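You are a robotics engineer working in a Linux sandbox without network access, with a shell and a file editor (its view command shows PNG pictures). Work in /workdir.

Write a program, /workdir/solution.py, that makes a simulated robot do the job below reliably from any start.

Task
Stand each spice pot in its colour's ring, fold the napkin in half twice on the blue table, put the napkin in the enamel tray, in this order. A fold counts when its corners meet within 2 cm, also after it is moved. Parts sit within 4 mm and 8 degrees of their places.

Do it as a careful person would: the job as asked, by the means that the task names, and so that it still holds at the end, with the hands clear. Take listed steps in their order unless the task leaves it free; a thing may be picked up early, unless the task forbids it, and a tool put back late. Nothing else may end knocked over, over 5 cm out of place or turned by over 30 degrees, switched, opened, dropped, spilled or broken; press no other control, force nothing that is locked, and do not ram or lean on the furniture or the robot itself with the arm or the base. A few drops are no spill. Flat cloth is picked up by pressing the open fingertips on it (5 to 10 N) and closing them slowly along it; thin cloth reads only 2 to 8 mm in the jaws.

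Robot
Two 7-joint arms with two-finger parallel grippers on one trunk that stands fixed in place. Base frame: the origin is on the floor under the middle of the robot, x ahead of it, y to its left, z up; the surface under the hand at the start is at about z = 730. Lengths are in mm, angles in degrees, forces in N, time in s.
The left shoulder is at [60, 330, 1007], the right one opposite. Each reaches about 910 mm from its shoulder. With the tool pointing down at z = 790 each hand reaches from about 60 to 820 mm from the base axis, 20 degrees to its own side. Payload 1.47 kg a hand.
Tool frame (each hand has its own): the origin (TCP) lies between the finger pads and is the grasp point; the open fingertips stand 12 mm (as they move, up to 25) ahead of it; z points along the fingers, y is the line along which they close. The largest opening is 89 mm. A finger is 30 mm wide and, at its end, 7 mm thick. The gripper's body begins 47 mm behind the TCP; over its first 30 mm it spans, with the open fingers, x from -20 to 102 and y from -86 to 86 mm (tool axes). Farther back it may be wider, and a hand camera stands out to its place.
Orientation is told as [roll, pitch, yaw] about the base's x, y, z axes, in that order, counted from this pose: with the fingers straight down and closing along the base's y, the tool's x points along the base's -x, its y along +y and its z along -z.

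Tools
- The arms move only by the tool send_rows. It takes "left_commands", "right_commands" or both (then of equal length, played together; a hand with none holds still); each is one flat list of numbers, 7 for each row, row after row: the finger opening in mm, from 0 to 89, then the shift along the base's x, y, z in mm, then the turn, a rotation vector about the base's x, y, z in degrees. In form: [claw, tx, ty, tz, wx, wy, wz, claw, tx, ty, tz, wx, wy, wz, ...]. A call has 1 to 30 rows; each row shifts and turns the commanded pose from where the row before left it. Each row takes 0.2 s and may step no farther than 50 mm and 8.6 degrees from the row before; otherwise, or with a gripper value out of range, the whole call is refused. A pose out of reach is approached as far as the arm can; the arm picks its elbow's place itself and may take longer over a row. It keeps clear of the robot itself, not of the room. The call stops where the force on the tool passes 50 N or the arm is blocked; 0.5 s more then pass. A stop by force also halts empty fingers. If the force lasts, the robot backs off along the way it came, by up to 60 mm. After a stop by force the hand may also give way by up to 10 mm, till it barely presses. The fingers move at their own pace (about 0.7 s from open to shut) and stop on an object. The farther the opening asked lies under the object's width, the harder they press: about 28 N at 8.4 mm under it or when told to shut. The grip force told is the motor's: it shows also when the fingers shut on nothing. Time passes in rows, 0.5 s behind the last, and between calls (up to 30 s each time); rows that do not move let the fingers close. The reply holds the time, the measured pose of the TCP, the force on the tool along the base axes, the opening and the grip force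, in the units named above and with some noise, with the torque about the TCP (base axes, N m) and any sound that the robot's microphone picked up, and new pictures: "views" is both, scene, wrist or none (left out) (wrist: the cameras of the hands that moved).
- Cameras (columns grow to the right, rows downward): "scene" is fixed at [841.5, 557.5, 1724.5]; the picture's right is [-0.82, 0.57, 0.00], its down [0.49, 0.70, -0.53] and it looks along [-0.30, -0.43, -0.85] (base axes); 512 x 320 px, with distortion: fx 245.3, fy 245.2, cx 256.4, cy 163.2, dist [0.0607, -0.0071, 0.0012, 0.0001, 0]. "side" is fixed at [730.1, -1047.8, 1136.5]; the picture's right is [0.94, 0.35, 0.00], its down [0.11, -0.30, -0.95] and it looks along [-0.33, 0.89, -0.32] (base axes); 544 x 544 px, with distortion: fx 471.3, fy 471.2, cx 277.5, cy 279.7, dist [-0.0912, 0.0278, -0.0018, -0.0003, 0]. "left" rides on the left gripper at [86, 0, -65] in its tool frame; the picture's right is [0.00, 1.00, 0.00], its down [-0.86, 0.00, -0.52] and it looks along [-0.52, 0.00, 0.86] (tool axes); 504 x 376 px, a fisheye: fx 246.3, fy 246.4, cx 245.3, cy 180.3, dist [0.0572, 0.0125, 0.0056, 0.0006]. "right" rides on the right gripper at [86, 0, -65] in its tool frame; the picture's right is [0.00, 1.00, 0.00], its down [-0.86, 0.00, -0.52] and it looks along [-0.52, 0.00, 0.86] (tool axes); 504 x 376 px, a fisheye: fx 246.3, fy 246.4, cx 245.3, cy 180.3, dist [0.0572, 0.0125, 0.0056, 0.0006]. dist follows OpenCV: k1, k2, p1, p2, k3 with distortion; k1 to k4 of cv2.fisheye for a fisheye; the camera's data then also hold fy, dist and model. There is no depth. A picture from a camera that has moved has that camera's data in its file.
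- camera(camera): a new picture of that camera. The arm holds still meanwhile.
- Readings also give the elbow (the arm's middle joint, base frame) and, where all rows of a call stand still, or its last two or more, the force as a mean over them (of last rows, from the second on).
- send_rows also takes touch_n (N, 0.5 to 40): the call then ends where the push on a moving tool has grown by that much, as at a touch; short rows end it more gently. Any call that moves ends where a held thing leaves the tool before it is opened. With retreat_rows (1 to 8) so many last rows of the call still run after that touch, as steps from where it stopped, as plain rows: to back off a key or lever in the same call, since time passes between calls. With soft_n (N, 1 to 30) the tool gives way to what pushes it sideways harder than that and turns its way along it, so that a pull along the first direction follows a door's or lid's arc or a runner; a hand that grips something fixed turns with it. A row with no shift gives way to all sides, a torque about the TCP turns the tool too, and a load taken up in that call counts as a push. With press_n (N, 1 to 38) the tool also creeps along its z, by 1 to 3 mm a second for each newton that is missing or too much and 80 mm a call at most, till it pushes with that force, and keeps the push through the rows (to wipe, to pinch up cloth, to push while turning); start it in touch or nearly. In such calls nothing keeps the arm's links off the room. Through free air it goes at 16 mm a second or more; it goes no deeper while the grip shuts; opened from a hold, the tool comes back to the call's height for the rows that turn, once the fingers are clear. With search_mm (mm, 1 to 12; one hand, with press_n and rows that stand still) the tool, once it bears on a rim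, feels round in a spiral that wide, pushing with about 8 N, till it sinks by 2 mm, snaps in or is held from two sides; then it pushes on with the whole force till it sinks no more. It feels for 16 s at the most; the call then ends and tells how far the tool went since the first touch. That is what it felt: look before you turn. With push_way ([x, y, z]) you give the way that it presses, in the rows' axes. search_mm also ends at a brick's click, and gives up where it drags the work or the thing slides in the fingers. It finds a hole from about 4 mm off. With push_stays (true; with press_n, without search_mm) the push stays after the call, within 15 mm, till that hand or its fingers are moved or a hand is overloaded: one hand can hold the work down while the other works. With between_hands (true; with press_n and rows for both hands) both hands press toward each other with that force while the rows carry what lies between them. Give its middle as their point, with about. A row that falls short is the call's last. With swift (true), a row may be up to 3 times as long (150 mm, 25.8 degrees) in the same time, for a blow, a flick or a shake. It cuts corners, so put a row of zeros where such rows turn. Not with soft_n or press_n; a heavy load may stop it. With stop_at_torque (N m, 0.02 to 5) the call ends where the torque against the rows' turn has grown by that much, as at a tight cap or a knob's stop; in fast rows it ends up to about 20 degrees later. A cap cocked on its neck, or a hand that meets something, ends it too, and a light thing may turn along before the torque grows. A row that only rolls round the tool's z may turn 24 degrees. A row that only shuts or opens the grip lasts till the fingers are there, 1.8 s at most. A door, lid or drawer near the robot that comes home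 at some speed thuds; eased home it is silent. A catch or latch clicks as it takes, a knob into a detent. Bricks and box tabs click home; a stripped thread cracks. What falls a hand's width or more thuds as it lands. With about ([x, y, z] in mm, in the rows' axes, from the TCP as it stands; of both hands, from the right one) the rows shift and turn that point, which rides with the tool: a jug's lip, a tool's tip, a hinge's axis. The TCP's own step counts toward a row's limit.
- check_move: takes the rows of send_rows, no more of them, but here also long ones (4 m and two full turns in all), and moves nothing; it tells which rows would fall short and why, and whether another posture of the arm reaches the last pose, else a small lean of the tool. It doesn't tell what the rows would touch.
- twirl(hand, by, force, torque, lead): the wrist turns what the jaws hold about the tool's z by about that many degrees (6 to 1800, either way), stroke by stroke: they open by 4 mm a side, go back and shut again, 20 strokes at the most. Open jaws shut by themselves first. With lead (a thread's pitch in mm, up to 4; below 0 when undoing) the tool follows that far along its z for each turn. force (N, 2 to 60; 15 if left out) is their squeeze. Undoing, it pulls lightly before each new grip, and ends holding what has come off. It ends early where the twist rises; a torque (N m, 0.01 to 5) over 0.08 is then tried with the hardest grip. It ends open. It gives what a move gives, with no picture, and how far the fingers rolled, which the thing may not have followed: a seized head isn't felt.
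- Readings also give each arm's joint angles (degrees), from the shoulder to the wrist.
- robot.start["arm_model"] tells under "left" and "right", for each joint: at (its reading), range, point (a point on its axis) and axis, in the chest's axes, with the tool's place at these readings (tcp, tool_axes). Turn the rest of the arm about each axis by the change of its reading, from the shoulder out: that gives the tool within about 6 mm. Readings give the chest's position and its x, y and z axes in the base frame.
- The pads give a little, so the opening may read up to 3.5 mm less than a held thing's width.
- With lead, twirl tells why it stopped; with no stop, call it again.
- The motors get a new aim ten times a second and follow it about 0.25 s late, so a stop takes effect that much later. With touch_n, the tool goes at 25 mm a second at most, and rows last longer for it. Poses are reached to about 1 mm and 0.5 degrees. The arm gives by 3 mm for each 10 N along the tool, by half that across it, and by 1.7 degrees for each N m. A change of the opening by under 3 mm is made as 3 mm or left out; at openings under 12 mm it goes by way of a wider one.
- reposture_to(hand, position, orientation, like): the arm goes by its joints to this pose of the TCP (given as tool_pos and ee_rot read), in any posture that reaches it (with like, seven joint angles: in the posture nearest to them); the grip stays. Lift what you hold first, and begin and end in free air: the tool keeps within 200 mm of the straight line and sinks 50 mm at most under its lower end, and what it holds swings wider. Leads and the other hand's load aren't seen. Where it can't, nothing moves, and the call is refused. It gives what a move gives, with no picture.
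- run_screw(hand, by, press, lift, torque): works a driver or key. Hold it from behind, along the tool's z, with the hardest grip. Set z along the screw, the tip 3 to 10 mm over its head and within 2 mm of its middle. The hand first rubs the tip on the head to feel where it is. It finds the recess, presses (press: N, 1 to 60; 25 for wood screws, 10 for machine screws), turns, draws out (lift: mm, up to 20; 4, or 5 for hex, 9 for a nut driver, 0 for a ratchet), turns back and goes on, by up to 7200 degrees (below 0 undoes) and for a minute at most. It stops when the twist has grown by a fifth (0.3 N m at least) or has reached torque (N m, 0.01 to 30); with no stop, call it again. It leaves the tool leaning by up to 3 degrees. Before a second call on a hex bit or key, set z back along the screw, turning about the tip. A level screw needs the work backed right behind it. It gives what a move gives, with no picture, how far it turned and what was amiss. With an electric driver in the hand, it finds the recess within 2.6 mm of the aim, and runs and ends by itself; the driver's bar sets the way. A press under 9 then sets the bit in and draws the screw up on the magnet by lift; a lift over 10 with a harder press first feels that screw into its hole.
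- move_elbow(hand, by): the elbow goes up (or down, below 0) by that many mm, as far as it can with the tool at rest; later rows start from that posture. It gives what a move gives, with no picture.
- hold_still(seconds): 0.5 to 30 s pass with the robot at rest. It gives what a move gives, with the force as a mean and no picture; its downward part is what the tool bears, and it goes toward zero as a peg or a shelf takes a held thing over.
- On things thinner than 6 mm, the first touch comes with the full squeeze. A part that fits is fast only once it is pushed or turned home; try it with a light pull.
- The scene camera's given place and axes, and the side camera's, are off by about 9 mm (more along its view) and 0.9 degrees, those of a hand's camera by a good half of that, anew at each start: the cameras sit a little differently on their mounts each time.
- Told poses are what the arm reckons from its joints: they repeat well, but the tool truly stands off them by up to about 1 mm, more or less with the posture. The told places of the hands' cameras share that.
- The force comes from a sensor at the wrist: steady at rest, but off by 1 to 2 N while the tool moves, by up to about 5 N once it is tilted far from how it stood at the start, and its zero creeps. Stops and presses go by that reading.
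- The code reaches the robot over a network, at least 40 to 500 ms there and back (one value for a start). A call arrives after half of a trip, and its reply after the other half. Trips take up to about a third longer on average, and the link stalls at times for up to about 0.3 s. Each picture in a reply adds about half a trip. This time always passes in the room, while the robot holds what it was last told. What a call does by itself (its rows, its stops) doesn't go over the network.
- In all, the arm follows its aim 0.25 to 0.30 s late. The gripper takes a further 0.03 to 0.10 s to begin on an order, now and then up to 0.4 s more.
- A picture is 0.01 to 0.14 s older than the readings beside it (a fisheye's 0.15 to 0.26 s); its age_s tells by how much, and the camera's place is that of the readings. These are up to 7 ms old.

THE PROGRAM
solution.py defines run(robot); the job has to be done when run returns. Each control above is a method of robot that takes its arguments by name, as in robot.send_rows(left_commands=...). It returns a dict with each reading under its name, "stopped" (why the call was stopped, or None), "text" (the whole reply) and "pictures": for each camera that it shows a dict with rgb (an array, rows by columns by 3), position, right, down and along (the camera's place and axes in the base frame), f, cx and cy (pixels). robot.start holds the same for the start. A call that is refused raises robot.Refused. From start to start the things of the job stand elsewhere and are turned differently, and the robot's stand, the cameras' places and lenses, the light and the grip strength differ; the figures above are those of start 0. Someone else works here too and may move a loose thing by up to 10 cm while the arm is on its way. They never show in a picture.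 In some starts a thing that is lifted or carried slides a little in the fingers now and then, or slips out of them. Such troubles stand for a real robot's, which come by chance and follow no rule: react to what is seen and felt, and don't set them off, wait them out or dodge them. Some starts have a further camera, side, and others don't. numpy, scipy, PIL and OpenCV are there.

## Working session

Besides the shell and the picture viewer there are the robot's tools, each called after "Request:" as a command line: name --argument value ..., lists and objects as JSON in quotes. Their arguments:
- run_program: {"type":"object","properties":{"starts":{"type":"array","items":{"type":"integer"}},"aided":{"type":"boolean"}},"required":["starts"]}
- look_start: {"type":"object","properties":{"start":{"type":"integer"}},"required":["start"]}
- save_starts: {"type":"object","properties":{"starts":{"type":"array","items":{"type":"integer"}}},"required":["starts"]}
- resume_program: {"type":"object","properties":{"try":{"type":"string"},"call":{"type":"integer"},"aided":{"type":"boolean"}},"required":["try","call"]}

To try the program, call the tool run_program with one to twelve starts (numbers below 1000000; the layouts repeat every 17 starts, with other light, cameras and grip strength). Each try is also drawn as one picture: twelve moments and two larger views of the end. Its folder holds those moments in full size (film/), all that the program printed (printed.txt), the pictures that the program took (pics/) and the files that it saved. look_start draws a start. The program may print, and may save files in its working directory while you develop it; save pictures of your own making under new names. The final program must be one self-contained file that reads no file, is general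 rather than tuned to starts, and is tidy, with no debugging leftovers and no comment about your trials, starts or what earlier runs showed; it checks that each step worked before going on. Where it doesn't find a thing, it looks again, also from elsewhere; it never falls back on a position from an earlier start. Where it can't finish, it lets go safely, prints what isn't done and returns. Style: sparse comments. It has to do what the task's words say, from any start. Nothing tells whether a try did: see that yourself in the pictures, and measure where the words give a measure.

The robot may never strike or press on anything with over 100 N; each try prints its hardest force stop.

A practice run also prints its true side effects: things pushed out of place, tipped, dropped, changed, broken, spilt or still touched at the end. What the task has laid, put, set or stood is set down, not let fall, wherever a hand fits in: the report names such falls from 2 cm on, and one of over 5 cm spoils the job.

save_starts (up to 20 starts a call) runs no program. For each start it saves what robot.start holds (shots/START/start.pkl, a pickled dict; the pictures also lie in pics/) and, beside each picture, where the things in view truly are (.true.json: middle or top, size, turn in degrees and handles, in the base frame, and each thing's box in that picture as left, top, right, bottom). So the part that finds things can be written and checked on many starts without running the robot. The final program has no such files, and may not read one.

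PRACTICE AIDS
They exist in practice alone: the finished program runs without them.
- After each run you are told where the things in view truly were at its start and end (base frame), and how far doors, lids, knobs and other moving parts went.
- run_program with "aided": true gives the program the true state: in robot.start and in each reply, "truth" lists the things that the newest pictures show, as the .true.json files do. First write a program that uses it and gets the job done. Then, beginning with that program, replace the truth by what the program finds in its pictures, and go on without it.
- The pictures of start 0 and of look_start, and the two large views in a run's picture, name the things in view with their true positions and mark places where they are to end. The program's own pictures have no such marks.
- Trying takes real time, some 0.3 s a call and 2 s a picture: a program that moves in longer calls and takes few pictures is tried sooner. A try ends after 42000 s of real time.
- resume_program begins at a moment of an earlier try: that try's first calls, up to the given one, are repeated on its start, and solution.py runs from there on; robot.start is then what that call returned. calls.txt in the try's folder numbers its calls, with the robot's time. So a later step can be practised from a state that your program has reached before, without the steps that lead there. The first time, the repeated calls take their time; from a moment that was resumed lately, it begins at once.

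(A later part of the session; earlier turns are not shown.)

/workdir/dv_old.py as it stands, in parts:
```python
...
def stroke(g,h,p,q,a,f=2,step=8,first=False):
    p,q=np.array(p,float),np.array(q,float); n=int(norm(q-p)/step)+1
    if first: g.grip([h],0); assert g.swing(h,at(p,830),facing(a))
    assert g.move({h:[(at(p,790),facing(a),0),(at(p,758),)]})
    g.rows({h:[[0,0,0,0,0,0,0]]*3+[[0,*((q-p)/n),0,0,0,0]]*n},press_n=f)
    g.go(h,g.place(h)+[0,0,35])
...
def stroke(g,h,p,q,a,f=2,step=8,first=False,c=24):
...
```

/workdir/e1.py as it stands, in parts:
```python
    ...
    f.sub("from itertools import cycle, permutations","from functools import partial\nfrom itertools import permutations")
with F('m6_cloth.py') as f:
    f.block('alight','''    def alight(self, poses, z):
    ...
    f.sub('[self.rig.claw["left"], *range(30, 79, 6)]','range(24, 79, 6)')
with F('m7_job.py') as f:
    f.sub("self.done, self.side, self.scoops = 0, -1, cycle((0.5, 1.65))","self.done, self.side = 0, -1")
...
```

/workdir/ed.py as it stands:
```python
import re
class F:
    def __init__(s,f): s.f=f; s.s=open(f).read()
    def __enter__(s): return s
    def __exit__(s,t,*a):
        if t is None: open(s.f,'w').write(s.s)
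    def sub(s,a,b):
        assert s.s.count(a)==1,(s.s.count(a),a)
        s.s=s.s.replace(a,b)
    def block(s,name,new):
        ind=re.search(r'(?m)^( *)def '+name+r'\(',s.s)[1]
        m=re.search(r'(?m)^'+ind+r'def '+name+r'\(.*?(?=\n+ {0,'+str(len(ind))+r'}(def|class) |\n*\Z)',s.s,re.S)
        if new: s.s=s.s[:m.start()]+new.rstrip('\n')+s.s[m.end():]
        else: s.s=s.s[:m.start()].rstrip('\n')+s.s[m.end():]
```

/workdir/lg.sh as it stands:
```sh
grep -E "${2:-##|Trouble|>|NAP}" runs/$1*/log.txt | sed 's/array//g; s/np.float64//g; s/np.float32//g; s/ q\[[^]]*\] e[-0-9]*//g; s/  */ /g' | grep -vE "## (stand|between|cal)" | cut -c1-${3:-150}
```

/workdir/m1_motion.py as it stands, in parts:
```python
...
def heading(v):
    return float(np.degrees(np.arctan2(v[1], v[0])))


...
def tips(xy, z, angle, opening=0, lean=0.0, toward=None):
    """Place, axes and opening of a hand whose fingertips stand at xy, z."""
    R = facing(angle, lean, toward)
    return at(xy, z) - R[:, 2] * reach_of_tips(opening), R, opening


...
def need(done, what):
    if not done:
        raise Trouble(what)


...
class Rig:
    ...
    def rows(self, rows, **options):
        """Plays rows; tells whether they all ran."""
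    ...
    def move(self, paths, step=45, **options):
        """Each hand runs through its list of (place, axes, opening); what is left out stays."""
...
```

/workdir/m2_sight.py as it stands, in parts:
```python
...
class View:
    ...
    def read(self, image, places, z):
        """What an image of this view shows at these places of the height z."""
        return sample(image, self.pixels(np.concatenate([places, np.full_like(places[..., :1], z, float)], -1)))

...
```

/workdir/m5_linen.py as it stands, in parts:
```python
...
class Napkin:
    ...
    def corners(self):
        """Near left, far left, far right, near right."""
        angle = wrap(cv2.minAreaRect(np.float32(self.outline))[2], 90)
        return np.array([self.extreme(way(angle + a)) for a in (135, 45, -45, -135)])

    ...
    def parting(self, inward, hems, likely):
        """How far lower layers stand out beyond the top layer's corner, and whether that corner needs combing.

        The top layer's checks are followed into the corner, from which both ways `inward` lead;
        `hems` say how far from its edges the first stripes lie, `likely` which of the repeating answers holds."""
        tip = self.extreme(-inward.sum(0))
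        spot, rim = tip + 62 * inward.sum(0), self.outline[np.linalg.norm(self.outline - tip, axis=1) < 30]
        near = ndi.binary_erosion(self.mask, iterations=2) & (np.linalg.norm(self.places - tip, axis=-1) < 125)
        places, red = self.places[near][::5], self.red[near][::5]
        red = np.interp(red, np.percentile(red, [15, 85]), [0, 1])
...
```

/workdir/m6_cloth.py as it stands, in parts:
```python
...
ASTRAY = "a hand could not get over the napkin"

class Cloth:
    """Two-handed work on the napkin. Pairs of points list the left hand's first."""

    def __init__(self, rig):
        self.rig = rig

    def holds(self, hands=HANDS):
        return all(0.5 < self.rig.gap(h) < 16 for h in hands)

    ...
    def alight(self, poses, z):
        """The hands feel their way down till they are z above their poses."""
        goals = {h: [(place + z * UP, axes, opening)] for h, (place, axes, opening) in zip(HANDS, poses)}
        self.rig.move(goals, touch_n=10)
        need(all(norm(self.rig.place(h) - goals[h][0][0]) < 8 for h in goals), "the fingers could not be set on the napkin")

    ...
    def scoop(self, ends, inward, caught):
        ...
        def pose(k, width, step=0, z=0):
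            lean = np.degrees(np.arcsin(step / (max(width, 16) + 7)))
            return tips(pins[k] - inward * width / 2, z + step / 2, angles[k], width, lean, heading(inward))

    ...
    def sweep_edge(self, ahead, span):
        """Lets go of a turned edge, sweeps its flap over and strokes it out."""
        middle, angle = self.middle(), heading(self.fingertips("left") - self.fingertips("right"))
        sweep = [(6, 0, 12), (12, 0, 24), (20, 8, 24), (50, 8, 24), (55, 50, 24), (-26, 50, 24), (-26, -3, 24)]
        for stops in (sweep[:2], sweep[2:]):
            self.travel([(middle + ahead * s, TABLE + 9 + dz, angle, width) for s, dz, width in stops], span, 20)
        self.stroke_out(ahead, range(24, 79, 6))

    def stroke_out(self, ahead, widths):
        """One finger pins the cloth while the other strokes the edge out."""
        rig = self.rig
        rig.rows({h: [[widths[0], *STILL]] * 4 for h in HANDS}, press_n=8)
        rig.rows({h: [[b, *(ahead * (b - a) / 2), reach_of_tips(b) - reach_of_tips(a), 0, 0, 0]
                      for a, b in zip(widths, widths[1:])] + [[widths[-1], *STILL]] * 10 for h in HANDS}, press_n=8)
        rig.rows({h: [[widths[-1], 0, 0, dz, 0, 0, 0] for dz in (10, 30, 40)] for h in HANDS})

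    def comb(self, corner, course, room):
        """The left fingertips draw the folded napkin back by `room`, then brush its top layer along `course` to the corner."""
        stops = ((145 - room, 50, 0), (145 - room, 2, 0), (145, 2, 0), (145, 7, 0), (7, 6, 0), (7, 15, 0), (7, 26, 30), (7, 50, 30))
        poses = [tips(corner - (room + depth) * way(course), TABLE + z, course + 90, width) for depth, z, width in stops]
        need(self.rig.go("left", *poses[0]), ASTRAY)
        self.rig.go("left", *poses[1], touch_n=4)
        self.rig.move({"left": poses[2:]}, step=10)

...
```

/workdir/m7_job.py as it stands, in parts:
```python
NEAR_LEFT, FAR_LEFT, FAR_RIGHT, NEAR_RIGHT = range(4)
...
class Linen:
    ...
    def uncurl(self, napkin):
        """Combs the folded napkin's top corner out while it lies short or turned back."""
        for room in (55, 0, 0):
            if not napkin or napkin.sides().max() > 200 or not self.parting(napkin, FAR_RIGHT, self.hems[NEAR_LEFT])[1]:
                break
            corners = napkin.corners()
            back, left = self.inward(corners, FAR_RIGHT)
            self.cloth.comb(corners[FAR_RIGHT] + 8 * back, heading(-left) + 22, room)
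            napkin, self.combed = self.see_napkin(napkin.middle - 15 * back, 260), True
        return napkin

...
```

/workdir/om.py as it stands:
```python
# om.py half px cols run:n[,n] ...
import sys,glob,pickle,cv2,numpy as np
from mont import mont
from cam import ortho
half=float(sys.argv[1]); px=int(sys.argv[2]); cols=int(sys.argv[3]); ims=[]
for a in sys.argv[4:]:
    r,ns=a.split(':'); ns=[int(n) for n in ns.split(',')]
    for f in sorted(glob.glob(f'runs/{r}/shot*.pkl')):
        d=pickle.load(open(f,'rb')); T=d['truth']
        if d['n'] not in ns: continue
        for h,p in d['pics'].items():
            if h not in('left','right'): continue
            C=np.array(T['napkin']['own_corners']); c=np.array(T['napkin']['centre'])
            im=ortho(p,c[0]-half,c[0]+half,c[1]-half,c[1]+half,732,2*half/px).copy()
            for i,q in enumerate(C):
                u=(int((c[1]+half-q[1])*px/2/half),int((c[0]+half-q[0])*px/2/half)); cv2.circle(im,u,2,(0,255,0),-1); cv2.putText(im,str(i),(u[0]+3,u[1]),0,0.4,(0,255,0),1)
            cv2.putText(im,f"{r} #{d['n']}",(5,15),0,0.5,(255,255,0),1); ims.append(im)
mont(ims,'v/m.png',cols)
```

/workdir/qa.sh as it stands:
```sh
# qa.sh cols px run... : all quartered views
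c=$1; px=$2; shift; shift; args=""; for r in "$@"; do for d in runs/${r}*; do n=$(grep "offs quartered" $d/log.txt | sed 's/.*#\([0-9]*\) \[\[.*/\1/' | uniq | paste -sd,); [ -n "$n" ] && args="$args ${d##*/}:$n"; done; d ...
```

View /workdir/v/m.png

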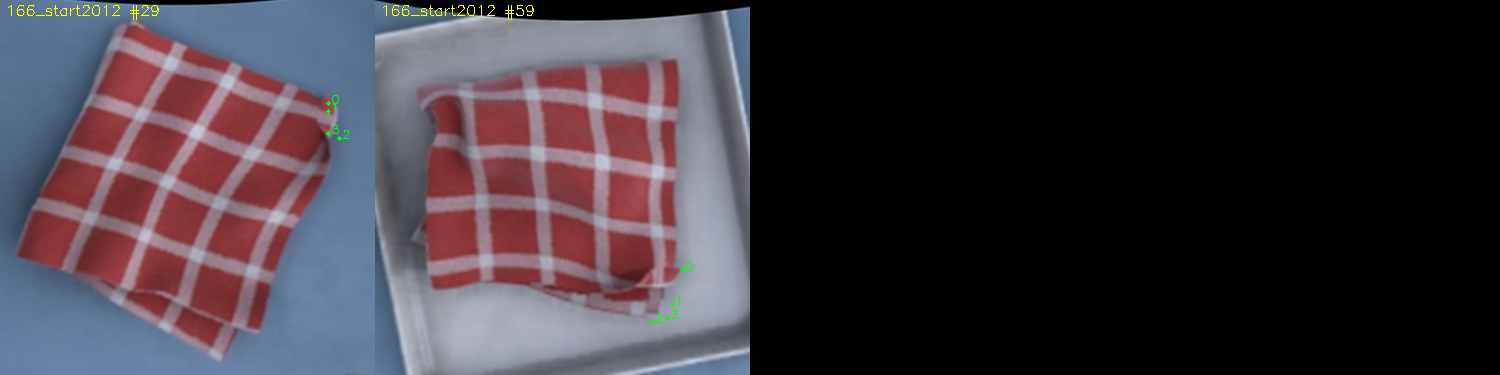

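```bash
cd /workdir && python3 - <<'E'
from ed import *
with F('m6_cloth.py') as f:
    f.sub("self.stroke_out(ahead, range(24, 79, 6))","self.stroke_out(HANDS, [tips(ahead * width / 2, 0, 0, width) for width in range(24, 79, 6)], 8)")
    f.block('stroke_out','''    def stroke_out(self, hands, poses, force):
        """One finger pins the cloth while the other strokes the edge out."""
        rig, first, last = self.rig, poses[0][2], poses[-1][2]
        rig.rows({h: [[first, *STILL]] * 4 for h in hands}, press_n=force)
        rig.rows({h: [row(a, b) for a, b in zip(poses, poses[1:])] + [[last, *STILL]] * 10 for h in hands}, press_n=force)
        rig.rows({h: [[last, 0, 0, dz, 0, 0, 0] for dz in (10, 30, 40)] for h in hands})

    def unroll(self, corner, course):
        """The left hand strokes a turned-back flap out along `course`, toward the corner."""
        for depth in (152, 107):
            poses = [tips(corner + (width / 2 - depth) * way(course), TABLE + 1, course + 90, width, lean_for(1.5, width), course)
                     for width in range(14, 81, 6)]
            need(self.rig.go("left", poses[0][0] + 50 * UP, *poses[0][1:]), ASTRAY)
            self.alight(poses[:1], 7)
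            self.stroke_out(["left"], poses, 6)
''')
    f.block('comb','''    def brush(self, corner, course):
        """The left fingertips brush the top layer along `course`, as far as the corner."""
        stops = ((145, 50, 0), (145, 7, 0), (7, 6, 0), (7, 15, 0), (7, 18, 30), (7, 20, 30), (7, 50, 30))
        poses = [tips(corner - depth * way(course), TABLE + z, course + 90, width) for depth, z, width in stops]
        need(self.rig.go("left", *poses[0]), ASTRAY)
        self.rig.move({"left": poses[1:]}, step=10)
''')
    f.sub('''            lean = np.degrees(np.arcsin(step / (max(width, 16) + 7)))
            return tips(pins[k] - inward * width / 2, z + step / 2, angles[k], width, lean, heading(inward))''',
    '''            return tips(pins[k] - inward * width / 2, z + step / 2, angles[k], width, lean_for(step, width), heading(inward))''')
    f.sub('''class Cloth:''','''def lean_for(step, opening):
    """The lean that sets one fingertip a step lower than the other."""
    return np.degrees(np.arcsin(step / (max(opening, 16) + 7)))


class Cloth:''')
with F('m5_linen.py') as f:
    f.sub("whether that corner needs combing","whether that corner needs stroking out")
with F('m7_job.py') as f:
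    f.sub("for room in (55, 0, 0):","for stroke, angle in ((self.cloth.unroll, 22), (self.cloth.brush, 18)):")
    f.sub("self.cloth.comb(corners[FAR_RIGHT] + 8 * back, heading(-left) + 22, room)","stroke(corners[FAR_RIGHT] + 8 * back, heading(-left) + angle)")
    f.sub("Combs the folded","Strokes the folded")
    f.s=f.s.replace('combed','stroked')
E
```

```text
(no output)
```

Request:
resume_program --try "146_start2012" --call 306 --aided true

```text
start 2012: the program ran to its end; ended at 636 s after 55 calls; force stops 0; side effects: none; picture: runs/167_start2012/film.png
truly, at the start (base frame, mm): spice stand middle [494.0, -321.0, 743.0], turned 5.0 degrees; salt pot middle [272.0, -456.0, 758.0], turned -80.0 degrees; pepper pot middle [495.0, -532.0, 758.0], turned 64.0 degrees; chilli pot middle [408.0, -513.0, 758.0], turned 58.0 degrees; turmeric pot middle [505.0, -459.0, 758.0], turned 19.0 degrees; coriander pot middle [735.0, -555.0, 758.0], turned 35.0 degrees; cumin pot middle [642.0, -549.0, 758.0], turned -63.0 degrees; ginger pot middle [464.0, -597.0, 758.0], turned 33.0 degrees; cloves pot middle [565.0, -655.0, 758.0], turned 108.0 degrees; napkin middle [565.0, 315.0, 749.0], its own corners [[544.0, 436.0, 735.0], [416.0, 271.0, 735.0], [561.0, 183.0, 735.0], [699.0, 355.0, 735.0]], 39% lying open; blue table top [640.0, -55.0, 730.0], turned -90.0 degrees; linen tray top [566.0, 313.0, 734.0], turned -121.0 degrees; enamel tray middle [566.0, 313.0, 742.0], turned -121.0 degrees; yellow t-shirt middle [730.0, -47.0, 763.0], its own corners (two of the hem, then the upper outer ends) [[677.0, -126.0, 732.0], [657.0, 49.0, 735.0], [725.0, 20.0, 731.0], [733.0, -69.0, 731.0]], the middle of its top edge [747.0, 17.0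, 732.0], 18% lying open
truly, at the end (base frame, mm): spice stand middle [494.0, -321.0, 743.0], turned 5.0 degrees; salt pot middle [548.0, -317.0, 770.0], turned -134.0 degrees; pepper pot middle [524.0, -276.0, 770.0], turned 55.0 degrees; chilli pot middle [477.0, -271.0, 770.0], turned 103.0 degrees; turmeric pot middle [444.0, -304.0, 770.0], turned 105.0 degrees; coriander pot middle [447.0, -350.0, 770.0], turned -5.0 degrees; cumin pot middle [486.0, -375.0, 770.0], turned -51.0 degrees; ginger pot middle [531.0, -361.0, 770.0], turned 110.0 degrees; cloves pot middle [494.0, -321.0, 770.0], turned 172.0 degrees; napkin middle [432.0, 245.0, 740.0], its own corners [[381.0, 165.0, 740.0], [351.0, 171.0, 737.0], [340.0, 175.0, 735.0], [344.0, 172.0, 735.0]], 24% lying open; blue table top [640.0, -55.0, 730.0], turned -90.0 degrees; linen tray top [435.0, 231.0, 734.0], turned -169.0 degrees; enamel tray middle [435.0, 231.0, 742.0], turned -169.0 degrees
```

```bash
cd /workdir; for r in 167; do ./lg.sh $r "offs|NAP|variant|parting|Error|ok|Troub|napkin|quarter|>" 190; done; ./qa.sh 4 375 167
```

```text
 ## variant {'run': '146_start2012'}
 ## napkin ((0.25), np.True_, [[255, 5], [434, 39], [454, -121], [286, -155]])
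 NAP #3 [[394, -23, 740], [454, -105, 732], [454, -120, 732], [451, -113, 731]] 0.26 765.0 d [101, 15, 7, 106, 114, 8]
 ## parting [-6.6 16.3] 8.8
 ## napkin ((0.26), np.True_, [[262, 4], [440, 30], [458, -128], [289, -159]])
 NAP #18 [[458, -102, 739], [462, -112, 732], [459, -127, 732], [457, -120, 731]] 0.26 756.0 d [12, 15, 7, 19, 25, 9]
 ## parting [ 0.7 -6.7] 3.5
 ## napkin ((0.25), np.True_, [[281, 3], [461, 13], [468, -141], [293, -161]])
 NAP #25 [[467, -125, 737], [470, -131, 732], [464, -145, 732], [462, -138, 731]] 0.26 756.0 d [8, 15, 7, 15, 20, 10]
 ## quarter [180.5 154. 176. 164.6]
 ## parting [ 0.2 -10.7] 1.3
 ## offs quartered #25 [[5, 13, 6], [8, 7, 1], [2, -7, 1]] max 21
 ## ok True
 ## quarter [152.5 167.3 157.2 160.3]
 ## parting [ 9.6 -0.4] 0.0
 ## offs quartered #55 [[37, -7, 5], [7, -1, 2], [-4, 3, 0]] max 42
```

View /workdir/v/m.png

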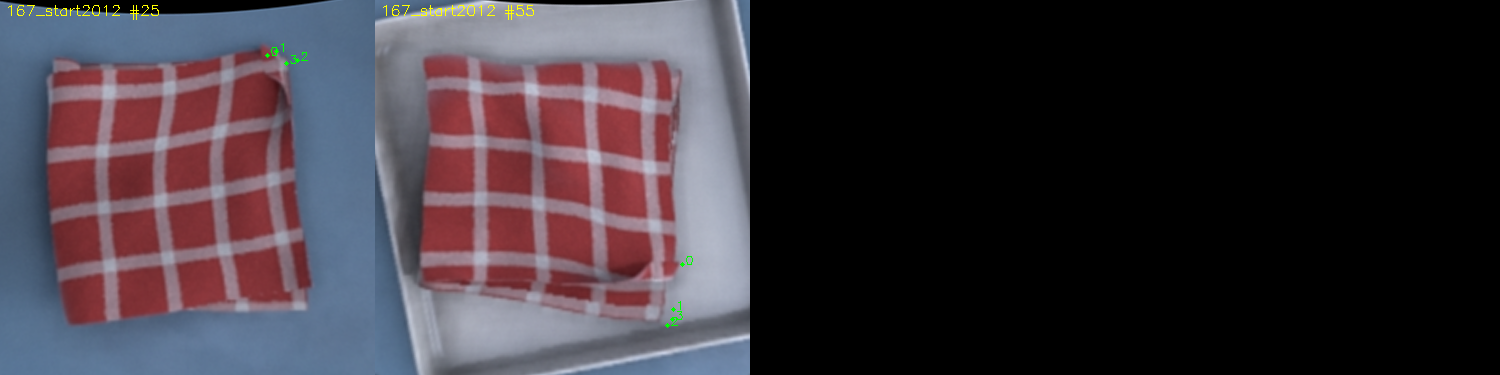

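```bash
cd /workdir && grep -l -i "margin" runs/*/log.txt | head -20; grep -h -i "variant.*margin" runs/*/log.txt | cut -c1-200 | head -20; grep -n "MARGIN" *.bak bak140/m6* | grep "=" | grep "^[^:]*:[0-9]*:[A-Z]" | head; 
cat > t49.py <<'E'
import glob,re
for d in sorted(glob.glob('runs/1[0-4]*/log.txt')):
    L=open(d).read().split('\n')
    for i,l in enumerate(L):
        if '## lag' in l:
            g=[re.findall(r'gap([\d.]+)',x) for x in L[max(0,i-8):i] if 'gap' in x]
            q=[x for x in L[i:i+70] if 'offs quartered' in x or 'offs fold_again' in x]
            if q: print(d[5:-8],g[-1] if g else '',q[0].split('#')[-1])
            break
E
python3 t49.py
```

```text
m6_v2.bak:2:DEEP, MARGIN, FLAP = 44, 12, 56
m6_v3.bak:2:DEEP, MARGIN, FLAP = 44, 12, 52
m6_v4.bak:2:DEEP, MARGIN, FLAP = 44, 12, 55
bak140/m6_cloth.py:2:DEEP, MARGIN, FLAP, LEAD, OVERLAP = 44, 12, 52, 5, 3
103_start12 ['2.3', '10.1'] 154 [[4, -11, 3], [0, -15, 3], [1, -4, 1]] max 15
103_start4 ['2.8', '3.1'] 196 [[0, -24, 4], [-3, -27, 1], [6, -19, 2]] max 27
103_start6 ['1.9', '1.9'] 154 [[9, 8, 1], [6, 1, 0], [-2, -3, 0]] max 16
111_start11 ['2.5', '5.9'] 174 [[11, 4, 2], [12, -1, 0], [2, -5, 1]] max 13
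111_start2 ['2.0', '6.8'] 182 [[9, -2, 2], [7, -6, 1], [4, -3, 1]] max 9
111_start4 ['1.7', '1.1'] 186 [[21, 48, 0], [10, 21, 11], [0, -7, 4]] max 59
111_start8 ['2.7', '2.1'] 167 [[9, 1, 3], [4, -7, 5], [1, -6, 4]] max 11
112_start1003 ['1.7', '3.3'] 415 [[-55, 98, 4], [10, 9, 3], [-2, -3, 10]] max 114
112_start1010 ['2.0', '2.0'] 322 [[14, -2, 1], [15, -3, 0], [-1, -2, 1]] max 16
112_start1012 ['2.5', '5.6'] 327 [[-10, 32, 15], [-26, 19, 5], [-4, 10, 5]] max 37
112_start1013 ['2.4', '3.2'] 332 [[28, 23, 0], [27, 3, 0], [-3, -9, 0]] max 45
113_start34 ['2.4', '4.0'] 170 [[-2, -14, 1], [-5, -15, 0], [2, -7, 2]] max 16
113_start35 ['1.9', '10.3'] 156 [[-16, -28, 0], [-60, 96, 1], [-2, 3, 7]] max 132
113_start36 ['3.7', '3.7'] 196 [[-3, 5, 14], [-3, -2, 11], [2, -2, 4]] max 15
113_start37 ['2.8', '5.2'] 196 [[-6, -9, 4], [-2, -16, 3], [-1, -13, 2]] max 16
113_start38 ['2.5', '4.0'] 218 [[11, 4, 11], [4, -12, 2], [2, -10, 1]] max 20
113_start40 ['2.7', '11.8'] 156 [[8, 2, 4], [4, -2, 1], [3, -4, 0]] max 9
113_start41 ['1.6', '2.0'] 193 [[18, -8, 2], [11, -8, 1], [4, -11, 1]] max 20
113_start42 ['1.9', '1.9'] 155 [[-1, -7, 5], [-4, -12, 4], [2, -8, 4]] max 13
113_start43 ['2.4', '3.2'] 283 [[5, -3, 6], [-1, -10, 10], [2, -8, 1]] max 14
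113_start44 ['2.4', '1.6'] 214 [[6, 5, 10], [-7, -3, 3], [-3, -8, 3]] max 17
113_start45 ['2.4', '3.2'] 172 [[8, -5, 2], [10, -3, 1], [2, -10, 1]] max 11
114_start522 ['2.4', '4.1'] 170 [[-2, -38, 5], [-9, -38, 0], [0, -5, 1]] max 39
114_start523 ['2.3', '1.9'] 168 [[6, -16, 5], [0, -19, 2], [4, -12, 2]] max 19
114_start524 ['2.3', '2.1'] 168 [[2, -8, 2], [-2, -8, 1], [1, -10, 0]] max 10
114_start613 ['3.3', '2.0'] 341 [[8, 4, 4], [-3, -4, 12], [6, -9, 3]] max 16
114_start627 ['2.4', '1.5'] 178 [[6, -4, 3], [3, -6, 3], [2, -8, 2]] max 8
114_start628 ['2.3', '3.6'] 154 [[7, -4, 3], [6, -5, 3], [1, -3, 1]] max 9
116_start700 ['2.9', '10.3'] 186 [[-1, 3, 15], [-6, -6, 1], [1, -10, 0]] max 20
116_start701 ['2.3', '5.3'] 180 [[8, 10, 2], [-5, -11, 2], [0, -9, 1]] max 25
116_start702 ['2.1', '1.5'] 158 [[-8, -7, 2], [-4, -5, 1], [1, -9, 0]] max 11
116_start703 ['1.5', '1.5'] 156 [[-92, 99, 2], [6, 4, 2], [0, -6, 1]] max 140
116_start705 ['2.0', '2.3'] 207 [[16, -4, 5], [13, -5, 4], [11, -12, 5]] max 17
116_start706 ['1.6', '3.1'] 183 [[-9, 65, 3], [-1, -5, 2], [1, -7, 0]] max 73
116_start708 ['2.5', '2.8'] 164 [[6, -2, 2], [2, -5, 2], [4, -8, 1]] max 9
116_start709 ['4.5', '3.1'] 168 [[1, 1, 7], [3, -1, 7], [0, -2, 0]] max 8
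116_start710 ['2.1', '2.1'] 174 [[-16, -12, 4], [-10, 0, 4], [-1, -11, 7]] max 20
116_start711 ['2.9', '2.9'] 184 [[-3, 0, 5], [7, -9, 7], [8, -3, 6]] max 14
128_start720 ['2.9', '4.0'] 169 [[-8, -8, 5], [-9, -11, 1], [3, -6, 1]] max 14
128_start721 ['2.9', '4.4'] 169 [[-12, -15, 3], [-14, -15, 0], [3, -4, 1]] max 21
128_start722 ['1.6', '5.6'] 170 [[2, -1, 2], [-9, -1, 2], [4, -6, 1]] max 14
128_start723 ['2.9', '2.9'] 175 [[-3, -17, 4], [-4, -11, 2], [1, -8, 1]] max 18
128_start724 ['2.8', '4.8'] 169 [[-9, -22, 5], [-10, -21, 1], [2, -11, 0]] max 24
128_start725 ['2.8', '6.4'] 147 [[-8, -9, 4], [-9, -9, 3], [0, -7, 1]] max 13
128_start726 ['2.0', '5.3'] 155 [[4, -2, 2], [-2, -5, 2], [5, -5, 0]] max 7
128_start727 ['2.4', '1.9'] 155 [[-12, -31, 2], [-10, -26, 0], [3, -6, 1]] max 33
128_start728 ['2.9', '4.3'] 183 [[-11, -9, 3], [-15, -18, 1], [-2, -5, 4]] max 23
128_start729 ['2.0', '2.0'] 161 [[10, 1, 4], [1, 2, 4], [1, -9, 8]] max 14
128_start730 ['2.8', '12.0'] 155 [[-7, -12, 2], [-13, -12, 2], [2, -4, 1]] max 18
128_start731 ['1.5', '2.0'] 199 [[7, 10, 3], [4, 15, 2], [2, -12, 0]] max 27
129_start740 ['2.7', '5.6'] 174 [[8, 0, 3], [2, -2, 1], [1, -4, 1]] max 9
129_start741 ['2.8', '3.2'] 170 [[7, 0, 15], [7, 5, 0], [2, -7, 1]] max 17
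129_start742 ['1.6', '3.2'] 162 [[6, 18, 4], [-1, -8, 1], [0, -5, 1]] max 27
129_start743 ['1.9', '3.5'] 160 [[-1, 6, 2], [2, 2, 0], [-4, -4, 0]] max 11
129_start744 ['2.3', '3.2'] 169 [[13, 1, 3], [7, -1, 0], [3, -9, 0]] max 14
129_start745 ['2.0', '2.0'] 170 [[3, -12, 5], [0, -10, 4], [-1, -12, 3]] max 13
129_start746 ['3.2', '12.0'] 172 [[5, 3, 6], [0, -3, 6], [4, -5, 6]] max 9
129_start747 ['2.0', '1.5'] 156 [[-3, -10, 3], [-3, -12, 2], [4, -6, 3]] max 13
129_start748 ['2.2', '9.6'] 160 [[-1, 4, 11], [-6, -6, 5], [1, -5, 5]] max 13
129_start749 ['2.0', '1.5'] 168 [[-2, -13, 2], [2, -6, 3], [2, -11, 2]] max 13
129_start750 ['2.5', '1.7'] 174 [[-4, -3, 7], [-2, -6, 7], [-2, -6, 6]] max 9
129_start751 ['1.7', '1.9'] 172 [[-117, 119, 16], [11, -7, 1], [4, -7, 0]] max 180
139_start751 ['2.4', '1.9'] 42 [[11, -7, 1], [10, -2, 1], [1, -8, 0]] max 13
140_start1020 ['2.8', '3.2'] 316 [[6, -2, 1], [-5, -3, 1], [-1, -4, 0]] max 11
140_start1022 ['2.8', '4.8'] 333 [[11, -3, 3], [7, -6, 2], [5, -4, 1]] max 12
140_start1024 ['2.7', '5.7'] 333 [[7, 4, 6], [3, 1, 2], [4, -4, 0]] max 10
140_start1025 ['2.4', '2.0'] 428 [[-13, -18, 2], [-4, -9, 4], [1, -14, 3]] max 22
140_start1026 ['2.4', '1.7'] 304 [[8, 0, 1], [11, 2, 1], [4, -7, 1]] max 11
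140_start1027 ['2.4', '5.5'] 376 [[12, 1, 2], [5, -4, 1], [1, -4, 1]] max 12
140_start1028 ['10.9', '3.1'] 421 [[17, -9, 3], [22, -10, 1], [5, -8, 1]] max 24
140_start1029 ['2.0', '1.6'] 800 [[3, -5, 4], [4, -10, 1], [5, -9, 0]] max 11
140_start1030 ['1.5', '4.8'] 328 [[8, -11, 2], [-7, -13, 2], [1, -10, 1]] max 15
140_start2009 ['2.8', '1.6'] 737 [[4, -3, 11], [5, -7, 1], [-2, -10, 0]] max 14
141_start1031 ['1.5', '5.9'] 20 [[2, -1, 2], [0, -2, 2], [3, -4, 0]] max 5
143_start1031 ['1.9', '3.7'] 20 [[-28, 82, 4], [0, -7, 1], [3, -5, 0]] max 93
144_start1031 ['3.0', '9.2'] 24 [[16, -4, 3], [4, -7, 2], [3, -5, 1]] max 17
145_start1031 ['2.2', '3.7'] 28 [[4, -3, 8], [-1, -5, 1], [2, -4, 1]] max 9
147_start1031 ['3.0', '4.1'] 22 [[12, -2, 1], [4, -7, 2], [3, -6, 1]] max 12
```

```bash
cd /workdir && cat > t49.py <<'E'
import glob,re
out=[]
for d in sorted(glob.glob('runs/1[0-4]*/log.txt')):
    L=open(d).read().split('\n')
    for i,l in enumerate(L):
        if '## lag' in l:
            js=[j for j in range(max(0,i-30),i) if 'press_n=9' in L[j]]
            if not js: break
            g=[float(re.findall(r'gap([\d.]+)',x)[0]) for x in L[js[-1]:i] if 'gap' in x]
            q=[x for x in L[i:i+70] if 'offs quartered' in x or 'offs fold_again' in x]
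            b=[x.split('beside')[1][:5] for x in L[js[-1]-20:i] if 'beside' in x]
            if q: out.append((g[1],d[5:-8],g,b,q[0].split('#')[-1]))
            break
for o in sorted(out): print(*o[1:])
E
python3 t49.py; for r in 140_start1021 140_start1023 140_start1031 142 144 145 148; do echo $r; ./lg.sh $r "." 120 | grep -B3 -E "beside" | grep -E "gap|beside" | sed 's/.*|l.*\] \(gap[0-9.]* g[0-9]*\) T.*|r.*/\1/; s/.*|l.*\] \(gap[0-9.]* g[0-9]*\) T.*/\1/' | cut -c1-18 | paste -sd' '; done
```

```text
116_start703 [1.5, 1.5, 1.5, 1.5] [] 156 [[-92, 99, 2], [6, 4, 2], [0, -6, 1]] max 140
128_start731 [6.5, 1.5, 1.5, 1.5] [] 199 [[7, 10, 3], [4, 15, 2], [2, -12, 0]] max 27
140_start1030 [6.5, 1.5, 1.5, 1.5] [' -0.0'] 328 [[8, -11, 2], [-7, -13, 2], [1, -10, 1]] max 15
141_start1031 [4.8, 1.5, 1.5, 1.5] [] 20 [[2, -1, 2], [0, -2, 2], [3, -4, 0]] max 5
113_start41 [6.6, 1.6, 1.6, 1.6] [] 193 [[18, -8, 2], [11, -8, 1], [4, -11, 1]] max 20
116_start706 [1.9, 1.6, 1.6, 1.6] [] 183 [[-9, 65, 3], [-1, -5, 2], [1, -7, 0]] max 73
128_start722 [6.5, 1.6, 1.6, 1.6] [] 170 [[2, -1, 2], [-9, -1, 2], [4, -6, 1]] max 14
129_start742 [6.4, 1.6, 1.6, 1.6] [] 162 [[6, 18, 4], [-1, -8, 1], [0, -5, 1]] max 27
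111_start4 [2.0, 1.7, 1.7, 1.7] [] 186 [[21, 48, 0], [10, 21, 11], [0, -7, 4]] max 59
112_start1003 [5.3, 1.7, 1.7, 1.7] [] 415 [[-55, 98, 4], [10, 9, 3], [-2, -3, 10]] max 114
129_start751 [2.4, 1.7, 1.7, 1.7] [] 172 [[-117, 119, 16], [11, -7, 1], [4, -7, 0]] max 180
103_start6 [4.9, 1.9, 1.9, 1.9] [] 154 [[9, 8, 1], [6, 1, 0], [-2, -3, 0]] max 16
113_start35 [1.9, 1.9, 1.9, 1.9] [] 156 [[-16, -28, 0], [-60, 96, 1], [-2, 3, 7]] max 132
113_start42 [6.5, 1.9, 1.9, 1.9] [] 155 [[-1, -7, 5], [-4, -12, 4], [2, -8, 4]] max 13
143_start1031 [1.9, 1.9, 1.9, 1.9] [] 20 [[-28, 82, 4], [0, -7, 1], [3, -5, 0]] max 93
111_start2 [2.0, 2.0, 2.0, 2.0] [] 182 [[9, -2, 2], [7, -6, 1], [4, -3, 1]] max 9
112_start1010 [2.0, 2.0, 2.0, 2.0] [] 322 [[14, -2, 1], [15, -3, 0], [-1, -2, 1]] max 16
116_start705 [2.0, 2.0, 2.0, 2.0] [] 207 [[16, -4, 5], [13, -5, 4], [11, -12, 5]] max 17
128_start729 [4.3, 2.0, 2.0, 2.0] [] 161 [[10, 1, 4], [1, 2, 4], [1, -9, 8]] max 14
129_start745 [6.3, 2.0, 2.0, 2.0] [] 170 [[3, -12, 5], [0, -10, 4], [-1, -12, 3]] max 13
129_start747 [6.5, 2.0, 2.0, 2.0] [] 156 [[-3, -10, 3], [-3, -12, 2], [4, -6, 3]] max 13
129_start749 [2.0, 2.0, 2.0, 2.0] [] 168 [[-2, -13, 2], [2, -6, 3], [2, -11, 2]] max 13
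140_start1029 [2.3, 2.0, 2.0, 2.0] [' -0.0'] 800 [[3, -5, 4], [4, -10, 1], [5, -9, 0]] max 11
116_start702 [5.7, 2.1, 2.1, 2.1] [] 158 [[-8, -7, 2], [-4, -5, 1], [1, -9, 0]] max 11
116_start710 [2.1, 2.1, 2.1, 2.1] [] 174 [[-16, -12, 4], [-10, 0, 4], [-1, -11, 7]] max 20
129_start748 [2.2, 2.2, 2.2, 2.2] [] 160 [[-1, 4, 11], [-6, -6, 5], [1, -5, 5]] max 13
145_start1031 [5.9, 2.2, 2.2, 2.2] [] 28 [[4, -3, 8], [-1, -5, 1], [2, -4, 1]] max 9
103_start12 [4.9, 2.3, 2.3, 2.3] [] 154 [[4, -11, 3], [0, -15, 3], [1, -4, 1]] max 15
114_start523 [4.6, 2.3, 2.3, 2.3] [] 168 [[6, -16, 5], [0, -19, 2], [4, -12, 2]] max 19
114_start524 [3.6, 2.3, 2.3, 2.3] [] 168 [[2, -8, 2], [-2, -8, 1], [1, -10, 0]] max 10
114_start628 [2.3, 2.3, 2.3, 2.3] [] 154 [[7, -4, 3], [6, -5, 3], [1, -3, 1]] max 9
116_start701 [4.4, 2.3, 2.3, 2.3] [] 180 [[8, 10, 2], [-5, -11, 2], [0, -9, 1]] max 25
128_start726 [2.3, 2.3, 2.0, 2.0] [] 155 [[4, -2, 2], [-2, -5, 2], [5, -5, 0]] max 7
140_start1024 [2.7, 2.3, 2.3, 2.7] [' -0.0'] 333 [[7, 4, 6], [3, 1, 2], [4, -4, 0]] max 10
112_start1013 [2.9, 2.4, 2.4, 2.4] [] 332 [[28, 23, 0], [27, 3, 0], [-3, -9, 0]] max 45
113_start34 [3.3, 2.4, 2.4, 2.4] [] 170 [[-2, -14, 1], [-5, -15, 0], [2, -7, 2]] max 16
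113_start43 [5.6, 2.4, 2.4, 2.4] [] 283 [[5, -3, 6], [-1, -10, 10], [2, -8, 1]] max 14
113_start44 [2.4, 2.4, 2.4, 2.4] [] 214 [[6, 5, 10], [-7, -3, 3], [-3, -8, 3]] max 17
114_start522 [2.4, 2.4, 2.4, 2.4] [] 170 [[-2, -38, 5], [-9, -38, 0], [0, -5, 1]] max 39
114_start627 [2.4, 2.4, 2.4, 2.4] [] 178 [[6, -4, 3], [3, -6, 3], [2, -8, 2]] max 8
129_start743 [4.9, 2.4, 1.9, 1.9] [] 160 [[-1, 6, 2], [2, 2, 0], [-4, -4, 0]] max 11
139_start751 [6.7, 2.4, 2.4, 2.4] [' -0.0'] 42 [[11, -7, 1], [10, -2, 1], [1, -8, 0]] max 13
140_start1025 [2.8, 2.4, 2.4, 2.4] [' -0.0'] 428 [[-13, -18, 2], [-4, -9, 4], [1, -14, 3]] max 22
140_start1026 [2.4, 2.4, 2.4, 2.4] [' -0.0'] 304 [[8, 0, 1], [11, 2, 1], [4, -7, 1]] max 11
140_start1027 [4.4, 2.4, 2.4, 2.4] [' -0.0'] 376 [[12, 1, 2], [5, -4, 1], [1, -4, 1]] max 12
111_start11 [2.5, 2.5, 2.5, 2.5] [] 174 [[11, 4, 2], [12, -1, 0], [2, -5, 1]] max 13
112_start1012 [2.8, 2.5, 2.5, 2.5] [] 327 [[-10, 32, 15], [-26, 19, 5], [-4, 10, 5]] max 37
113_start38 [2.5, 2.5, 2.5, 2.5] [] 218 [[11, 4, 11], [4, -12, 2], [2, -10, 1]] max 20
116_start708 [2.5, 2.5, 2.5, 2.5] [] 164 [[6, -2, 2], [2, -5, 2], [4, -8, 1]] max 9
129_start750 [4.5, 2.5, 2.5, 2.5] [] 174 [[-4, -3, 7], [-2, -6, 7], [-2, -6, 6]] max 9
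111_start8 [8.1, 2.7, 2.7, 2.7] [] 167 [[9, 1, 3], [4, -7, 5], [1, -6, 4]] max 11
113_start40 [2.7, 2.7, 2.7, 2.7] [] 156 [[8, 2, 4], [4, -2, 1], [3, -4, 0]] max 9
129_start740 [3.2, 2.7, 2.7, 2.7] [] 174 [[8, 0, 3], [2, -2, 1], [1, -4, 1]] max 9
103_start4 [2.8, 2.8, 2.8, 2.8] [] 196 [[0, -24, 4], [-3, -27, 1], [6, -19, 2]] max 27
113_start37 [3.2, 2.8, 2.8, 2.8] [] 196 [[-6, -9, 4], [-2, -16, 3], [-1, -13, 2]] max 16
128_start724 [2.8, 2.8, 2.8, 2.8] [] 169 [[-9, -22, 5], [-10, -21, 1], [2, -11, 0]] max 24
128_start725 [3.2, 2.8, 2.8, 2.8] [] 147 [[-8, -9, 4], [-9, -9, 3], [0, -7, 1]] max 13
128_start730 [3.6, 2.8, 2.8, 2.8] [] 155 [[-7, -12, 2], [-13, -12, 2], [2, -4, 1]] max 18
140_start1020 [3.2, 2.8, 2.8, 2.8] [' -0.0'] 316 [[6, -2, 1], [-5, -3, 1], [-1, -4, 0]] max 11
140_start1022 [3.2, 2.8, 2.8, 2.8] [' -0.0'] 333 [[11, -3, 3], [7, -6, 2], [5, -4, 1]] max 12
140_start2009 [3.2, 2.8, 2.8, 2.8] [' -0.0'] 737 [[4, -3, 11], [5, -7, 1], [-2, -10, 0]] max 14
116_start700 [2.9, 2.9, 2.9, 2.9] [] 186 [[-1, 3, 15], [-6, -6, 1], [1, -10, 0]] max 20
116_start711 [2.9, 2.9, 2.9, 2.9] [] 184 [[-3, 0, 5], [7, -9, 7], [8, -3, 6]] max 14
128_start720 [2.9, 2.9, 2.9, 2.9] [] 169 [[-8, -8, 5], [-9, -11, 1], [3, -6, 1]] max 14
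128_start721 [2.9, 2.9, 2.9, 2.9] [] 169 [[-12, -15, 3], [-14, -15, 0], [3, -4, 1]] max 21
128_start723 [6.7, 2.9, 2.9, 2.9] [] 175 [[-3, -17, 4], [-4, -11, 2], [1, -8, 1]] max 18
128_start727 [6.0, 2.9, 2.4, 2.4] [] 155 [[-12, -31, 2], [-10, -26, 0], [3, -6, 1]] max 33
128_start728 [2.9, 2.9, 2.9, 2.9] [] 183 [[-11, -9, 3], [-15, -18, 1], [-2, -5, 4]] max 23
144_start1031 [3.0, 3.0, 3.0, 3.0] [] 24 [[16, -4, 3], [4, -7, 2], [3, -5, 1]] max 17
113_start45 [6.4, 3.2, 2.8, 2.4] [] 172 [[8, -5, 2], [10, -3, 1], [2, -10, 1]] max 11
129_start746 [3.6, 3.2, 3.2, 3.2] [] 172 [[5, 3, 6], [0, -3, 6], [4, -5, 6]] max 9
114_start613 [3.3, 3.3, 3.3, 3.3] [] 341 [[8, 4, 4], [-3, -4, 12], [6, -9, 3]] max 16
147_start1031 [3.7, 3.3, 3.0, 3.0] [] 22 [[12, -2, 1], [4, -7, 2], [3, -6, 1]] max 12
113_start36 [4.4, 3.7, 3.7, 3.7] [] 196 [[-3, 5, 14], [-3, -2, 11], [2, -2, 4]] max 15
129_start744 [6.0, 3.7, 2.3, 2.3] [] 169 [[13, 1, 3], [7, -1, 0], [3, -9, 0]] max 14
116_start709 [6.4, 4.5, 4.5, 4.5] [] 168 [[1, 1, 7], [3, -1, 7], [0, -2, 0]] max 8
129_start741 [7.5, 4.5, 2.8, 2.8] [] 170 [[7, 0, 15], [7, 5, 0], [2, -7, 1]] max 17
140_start1028 [10.9, 10.9, 10.9, 10.9] [' -0.0'] 421 [[17, -9, 3], [22, -10, 1], [5, -8, 1]] max 24
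140_start1021
gap3.2 g9 gap2.1 g5  ## beside 0.44655
140_start1023

140_start1031
gap1.9 g9 gap1.9 g8  ## beside 0.46479
142

144
gap3.0 g8 gap3.0 g7  ## beside 0.0
145
gap1.9 g5 gap1.9 g4  ## beside 0.2656 gap5.9 g7 gap2.2 g28  ## beside 0.0
148
gap6.3 g7 gap1.9 g28  ## beside 0.0352grep: runs/140_start1023*/log.txt: No such file or directory
```

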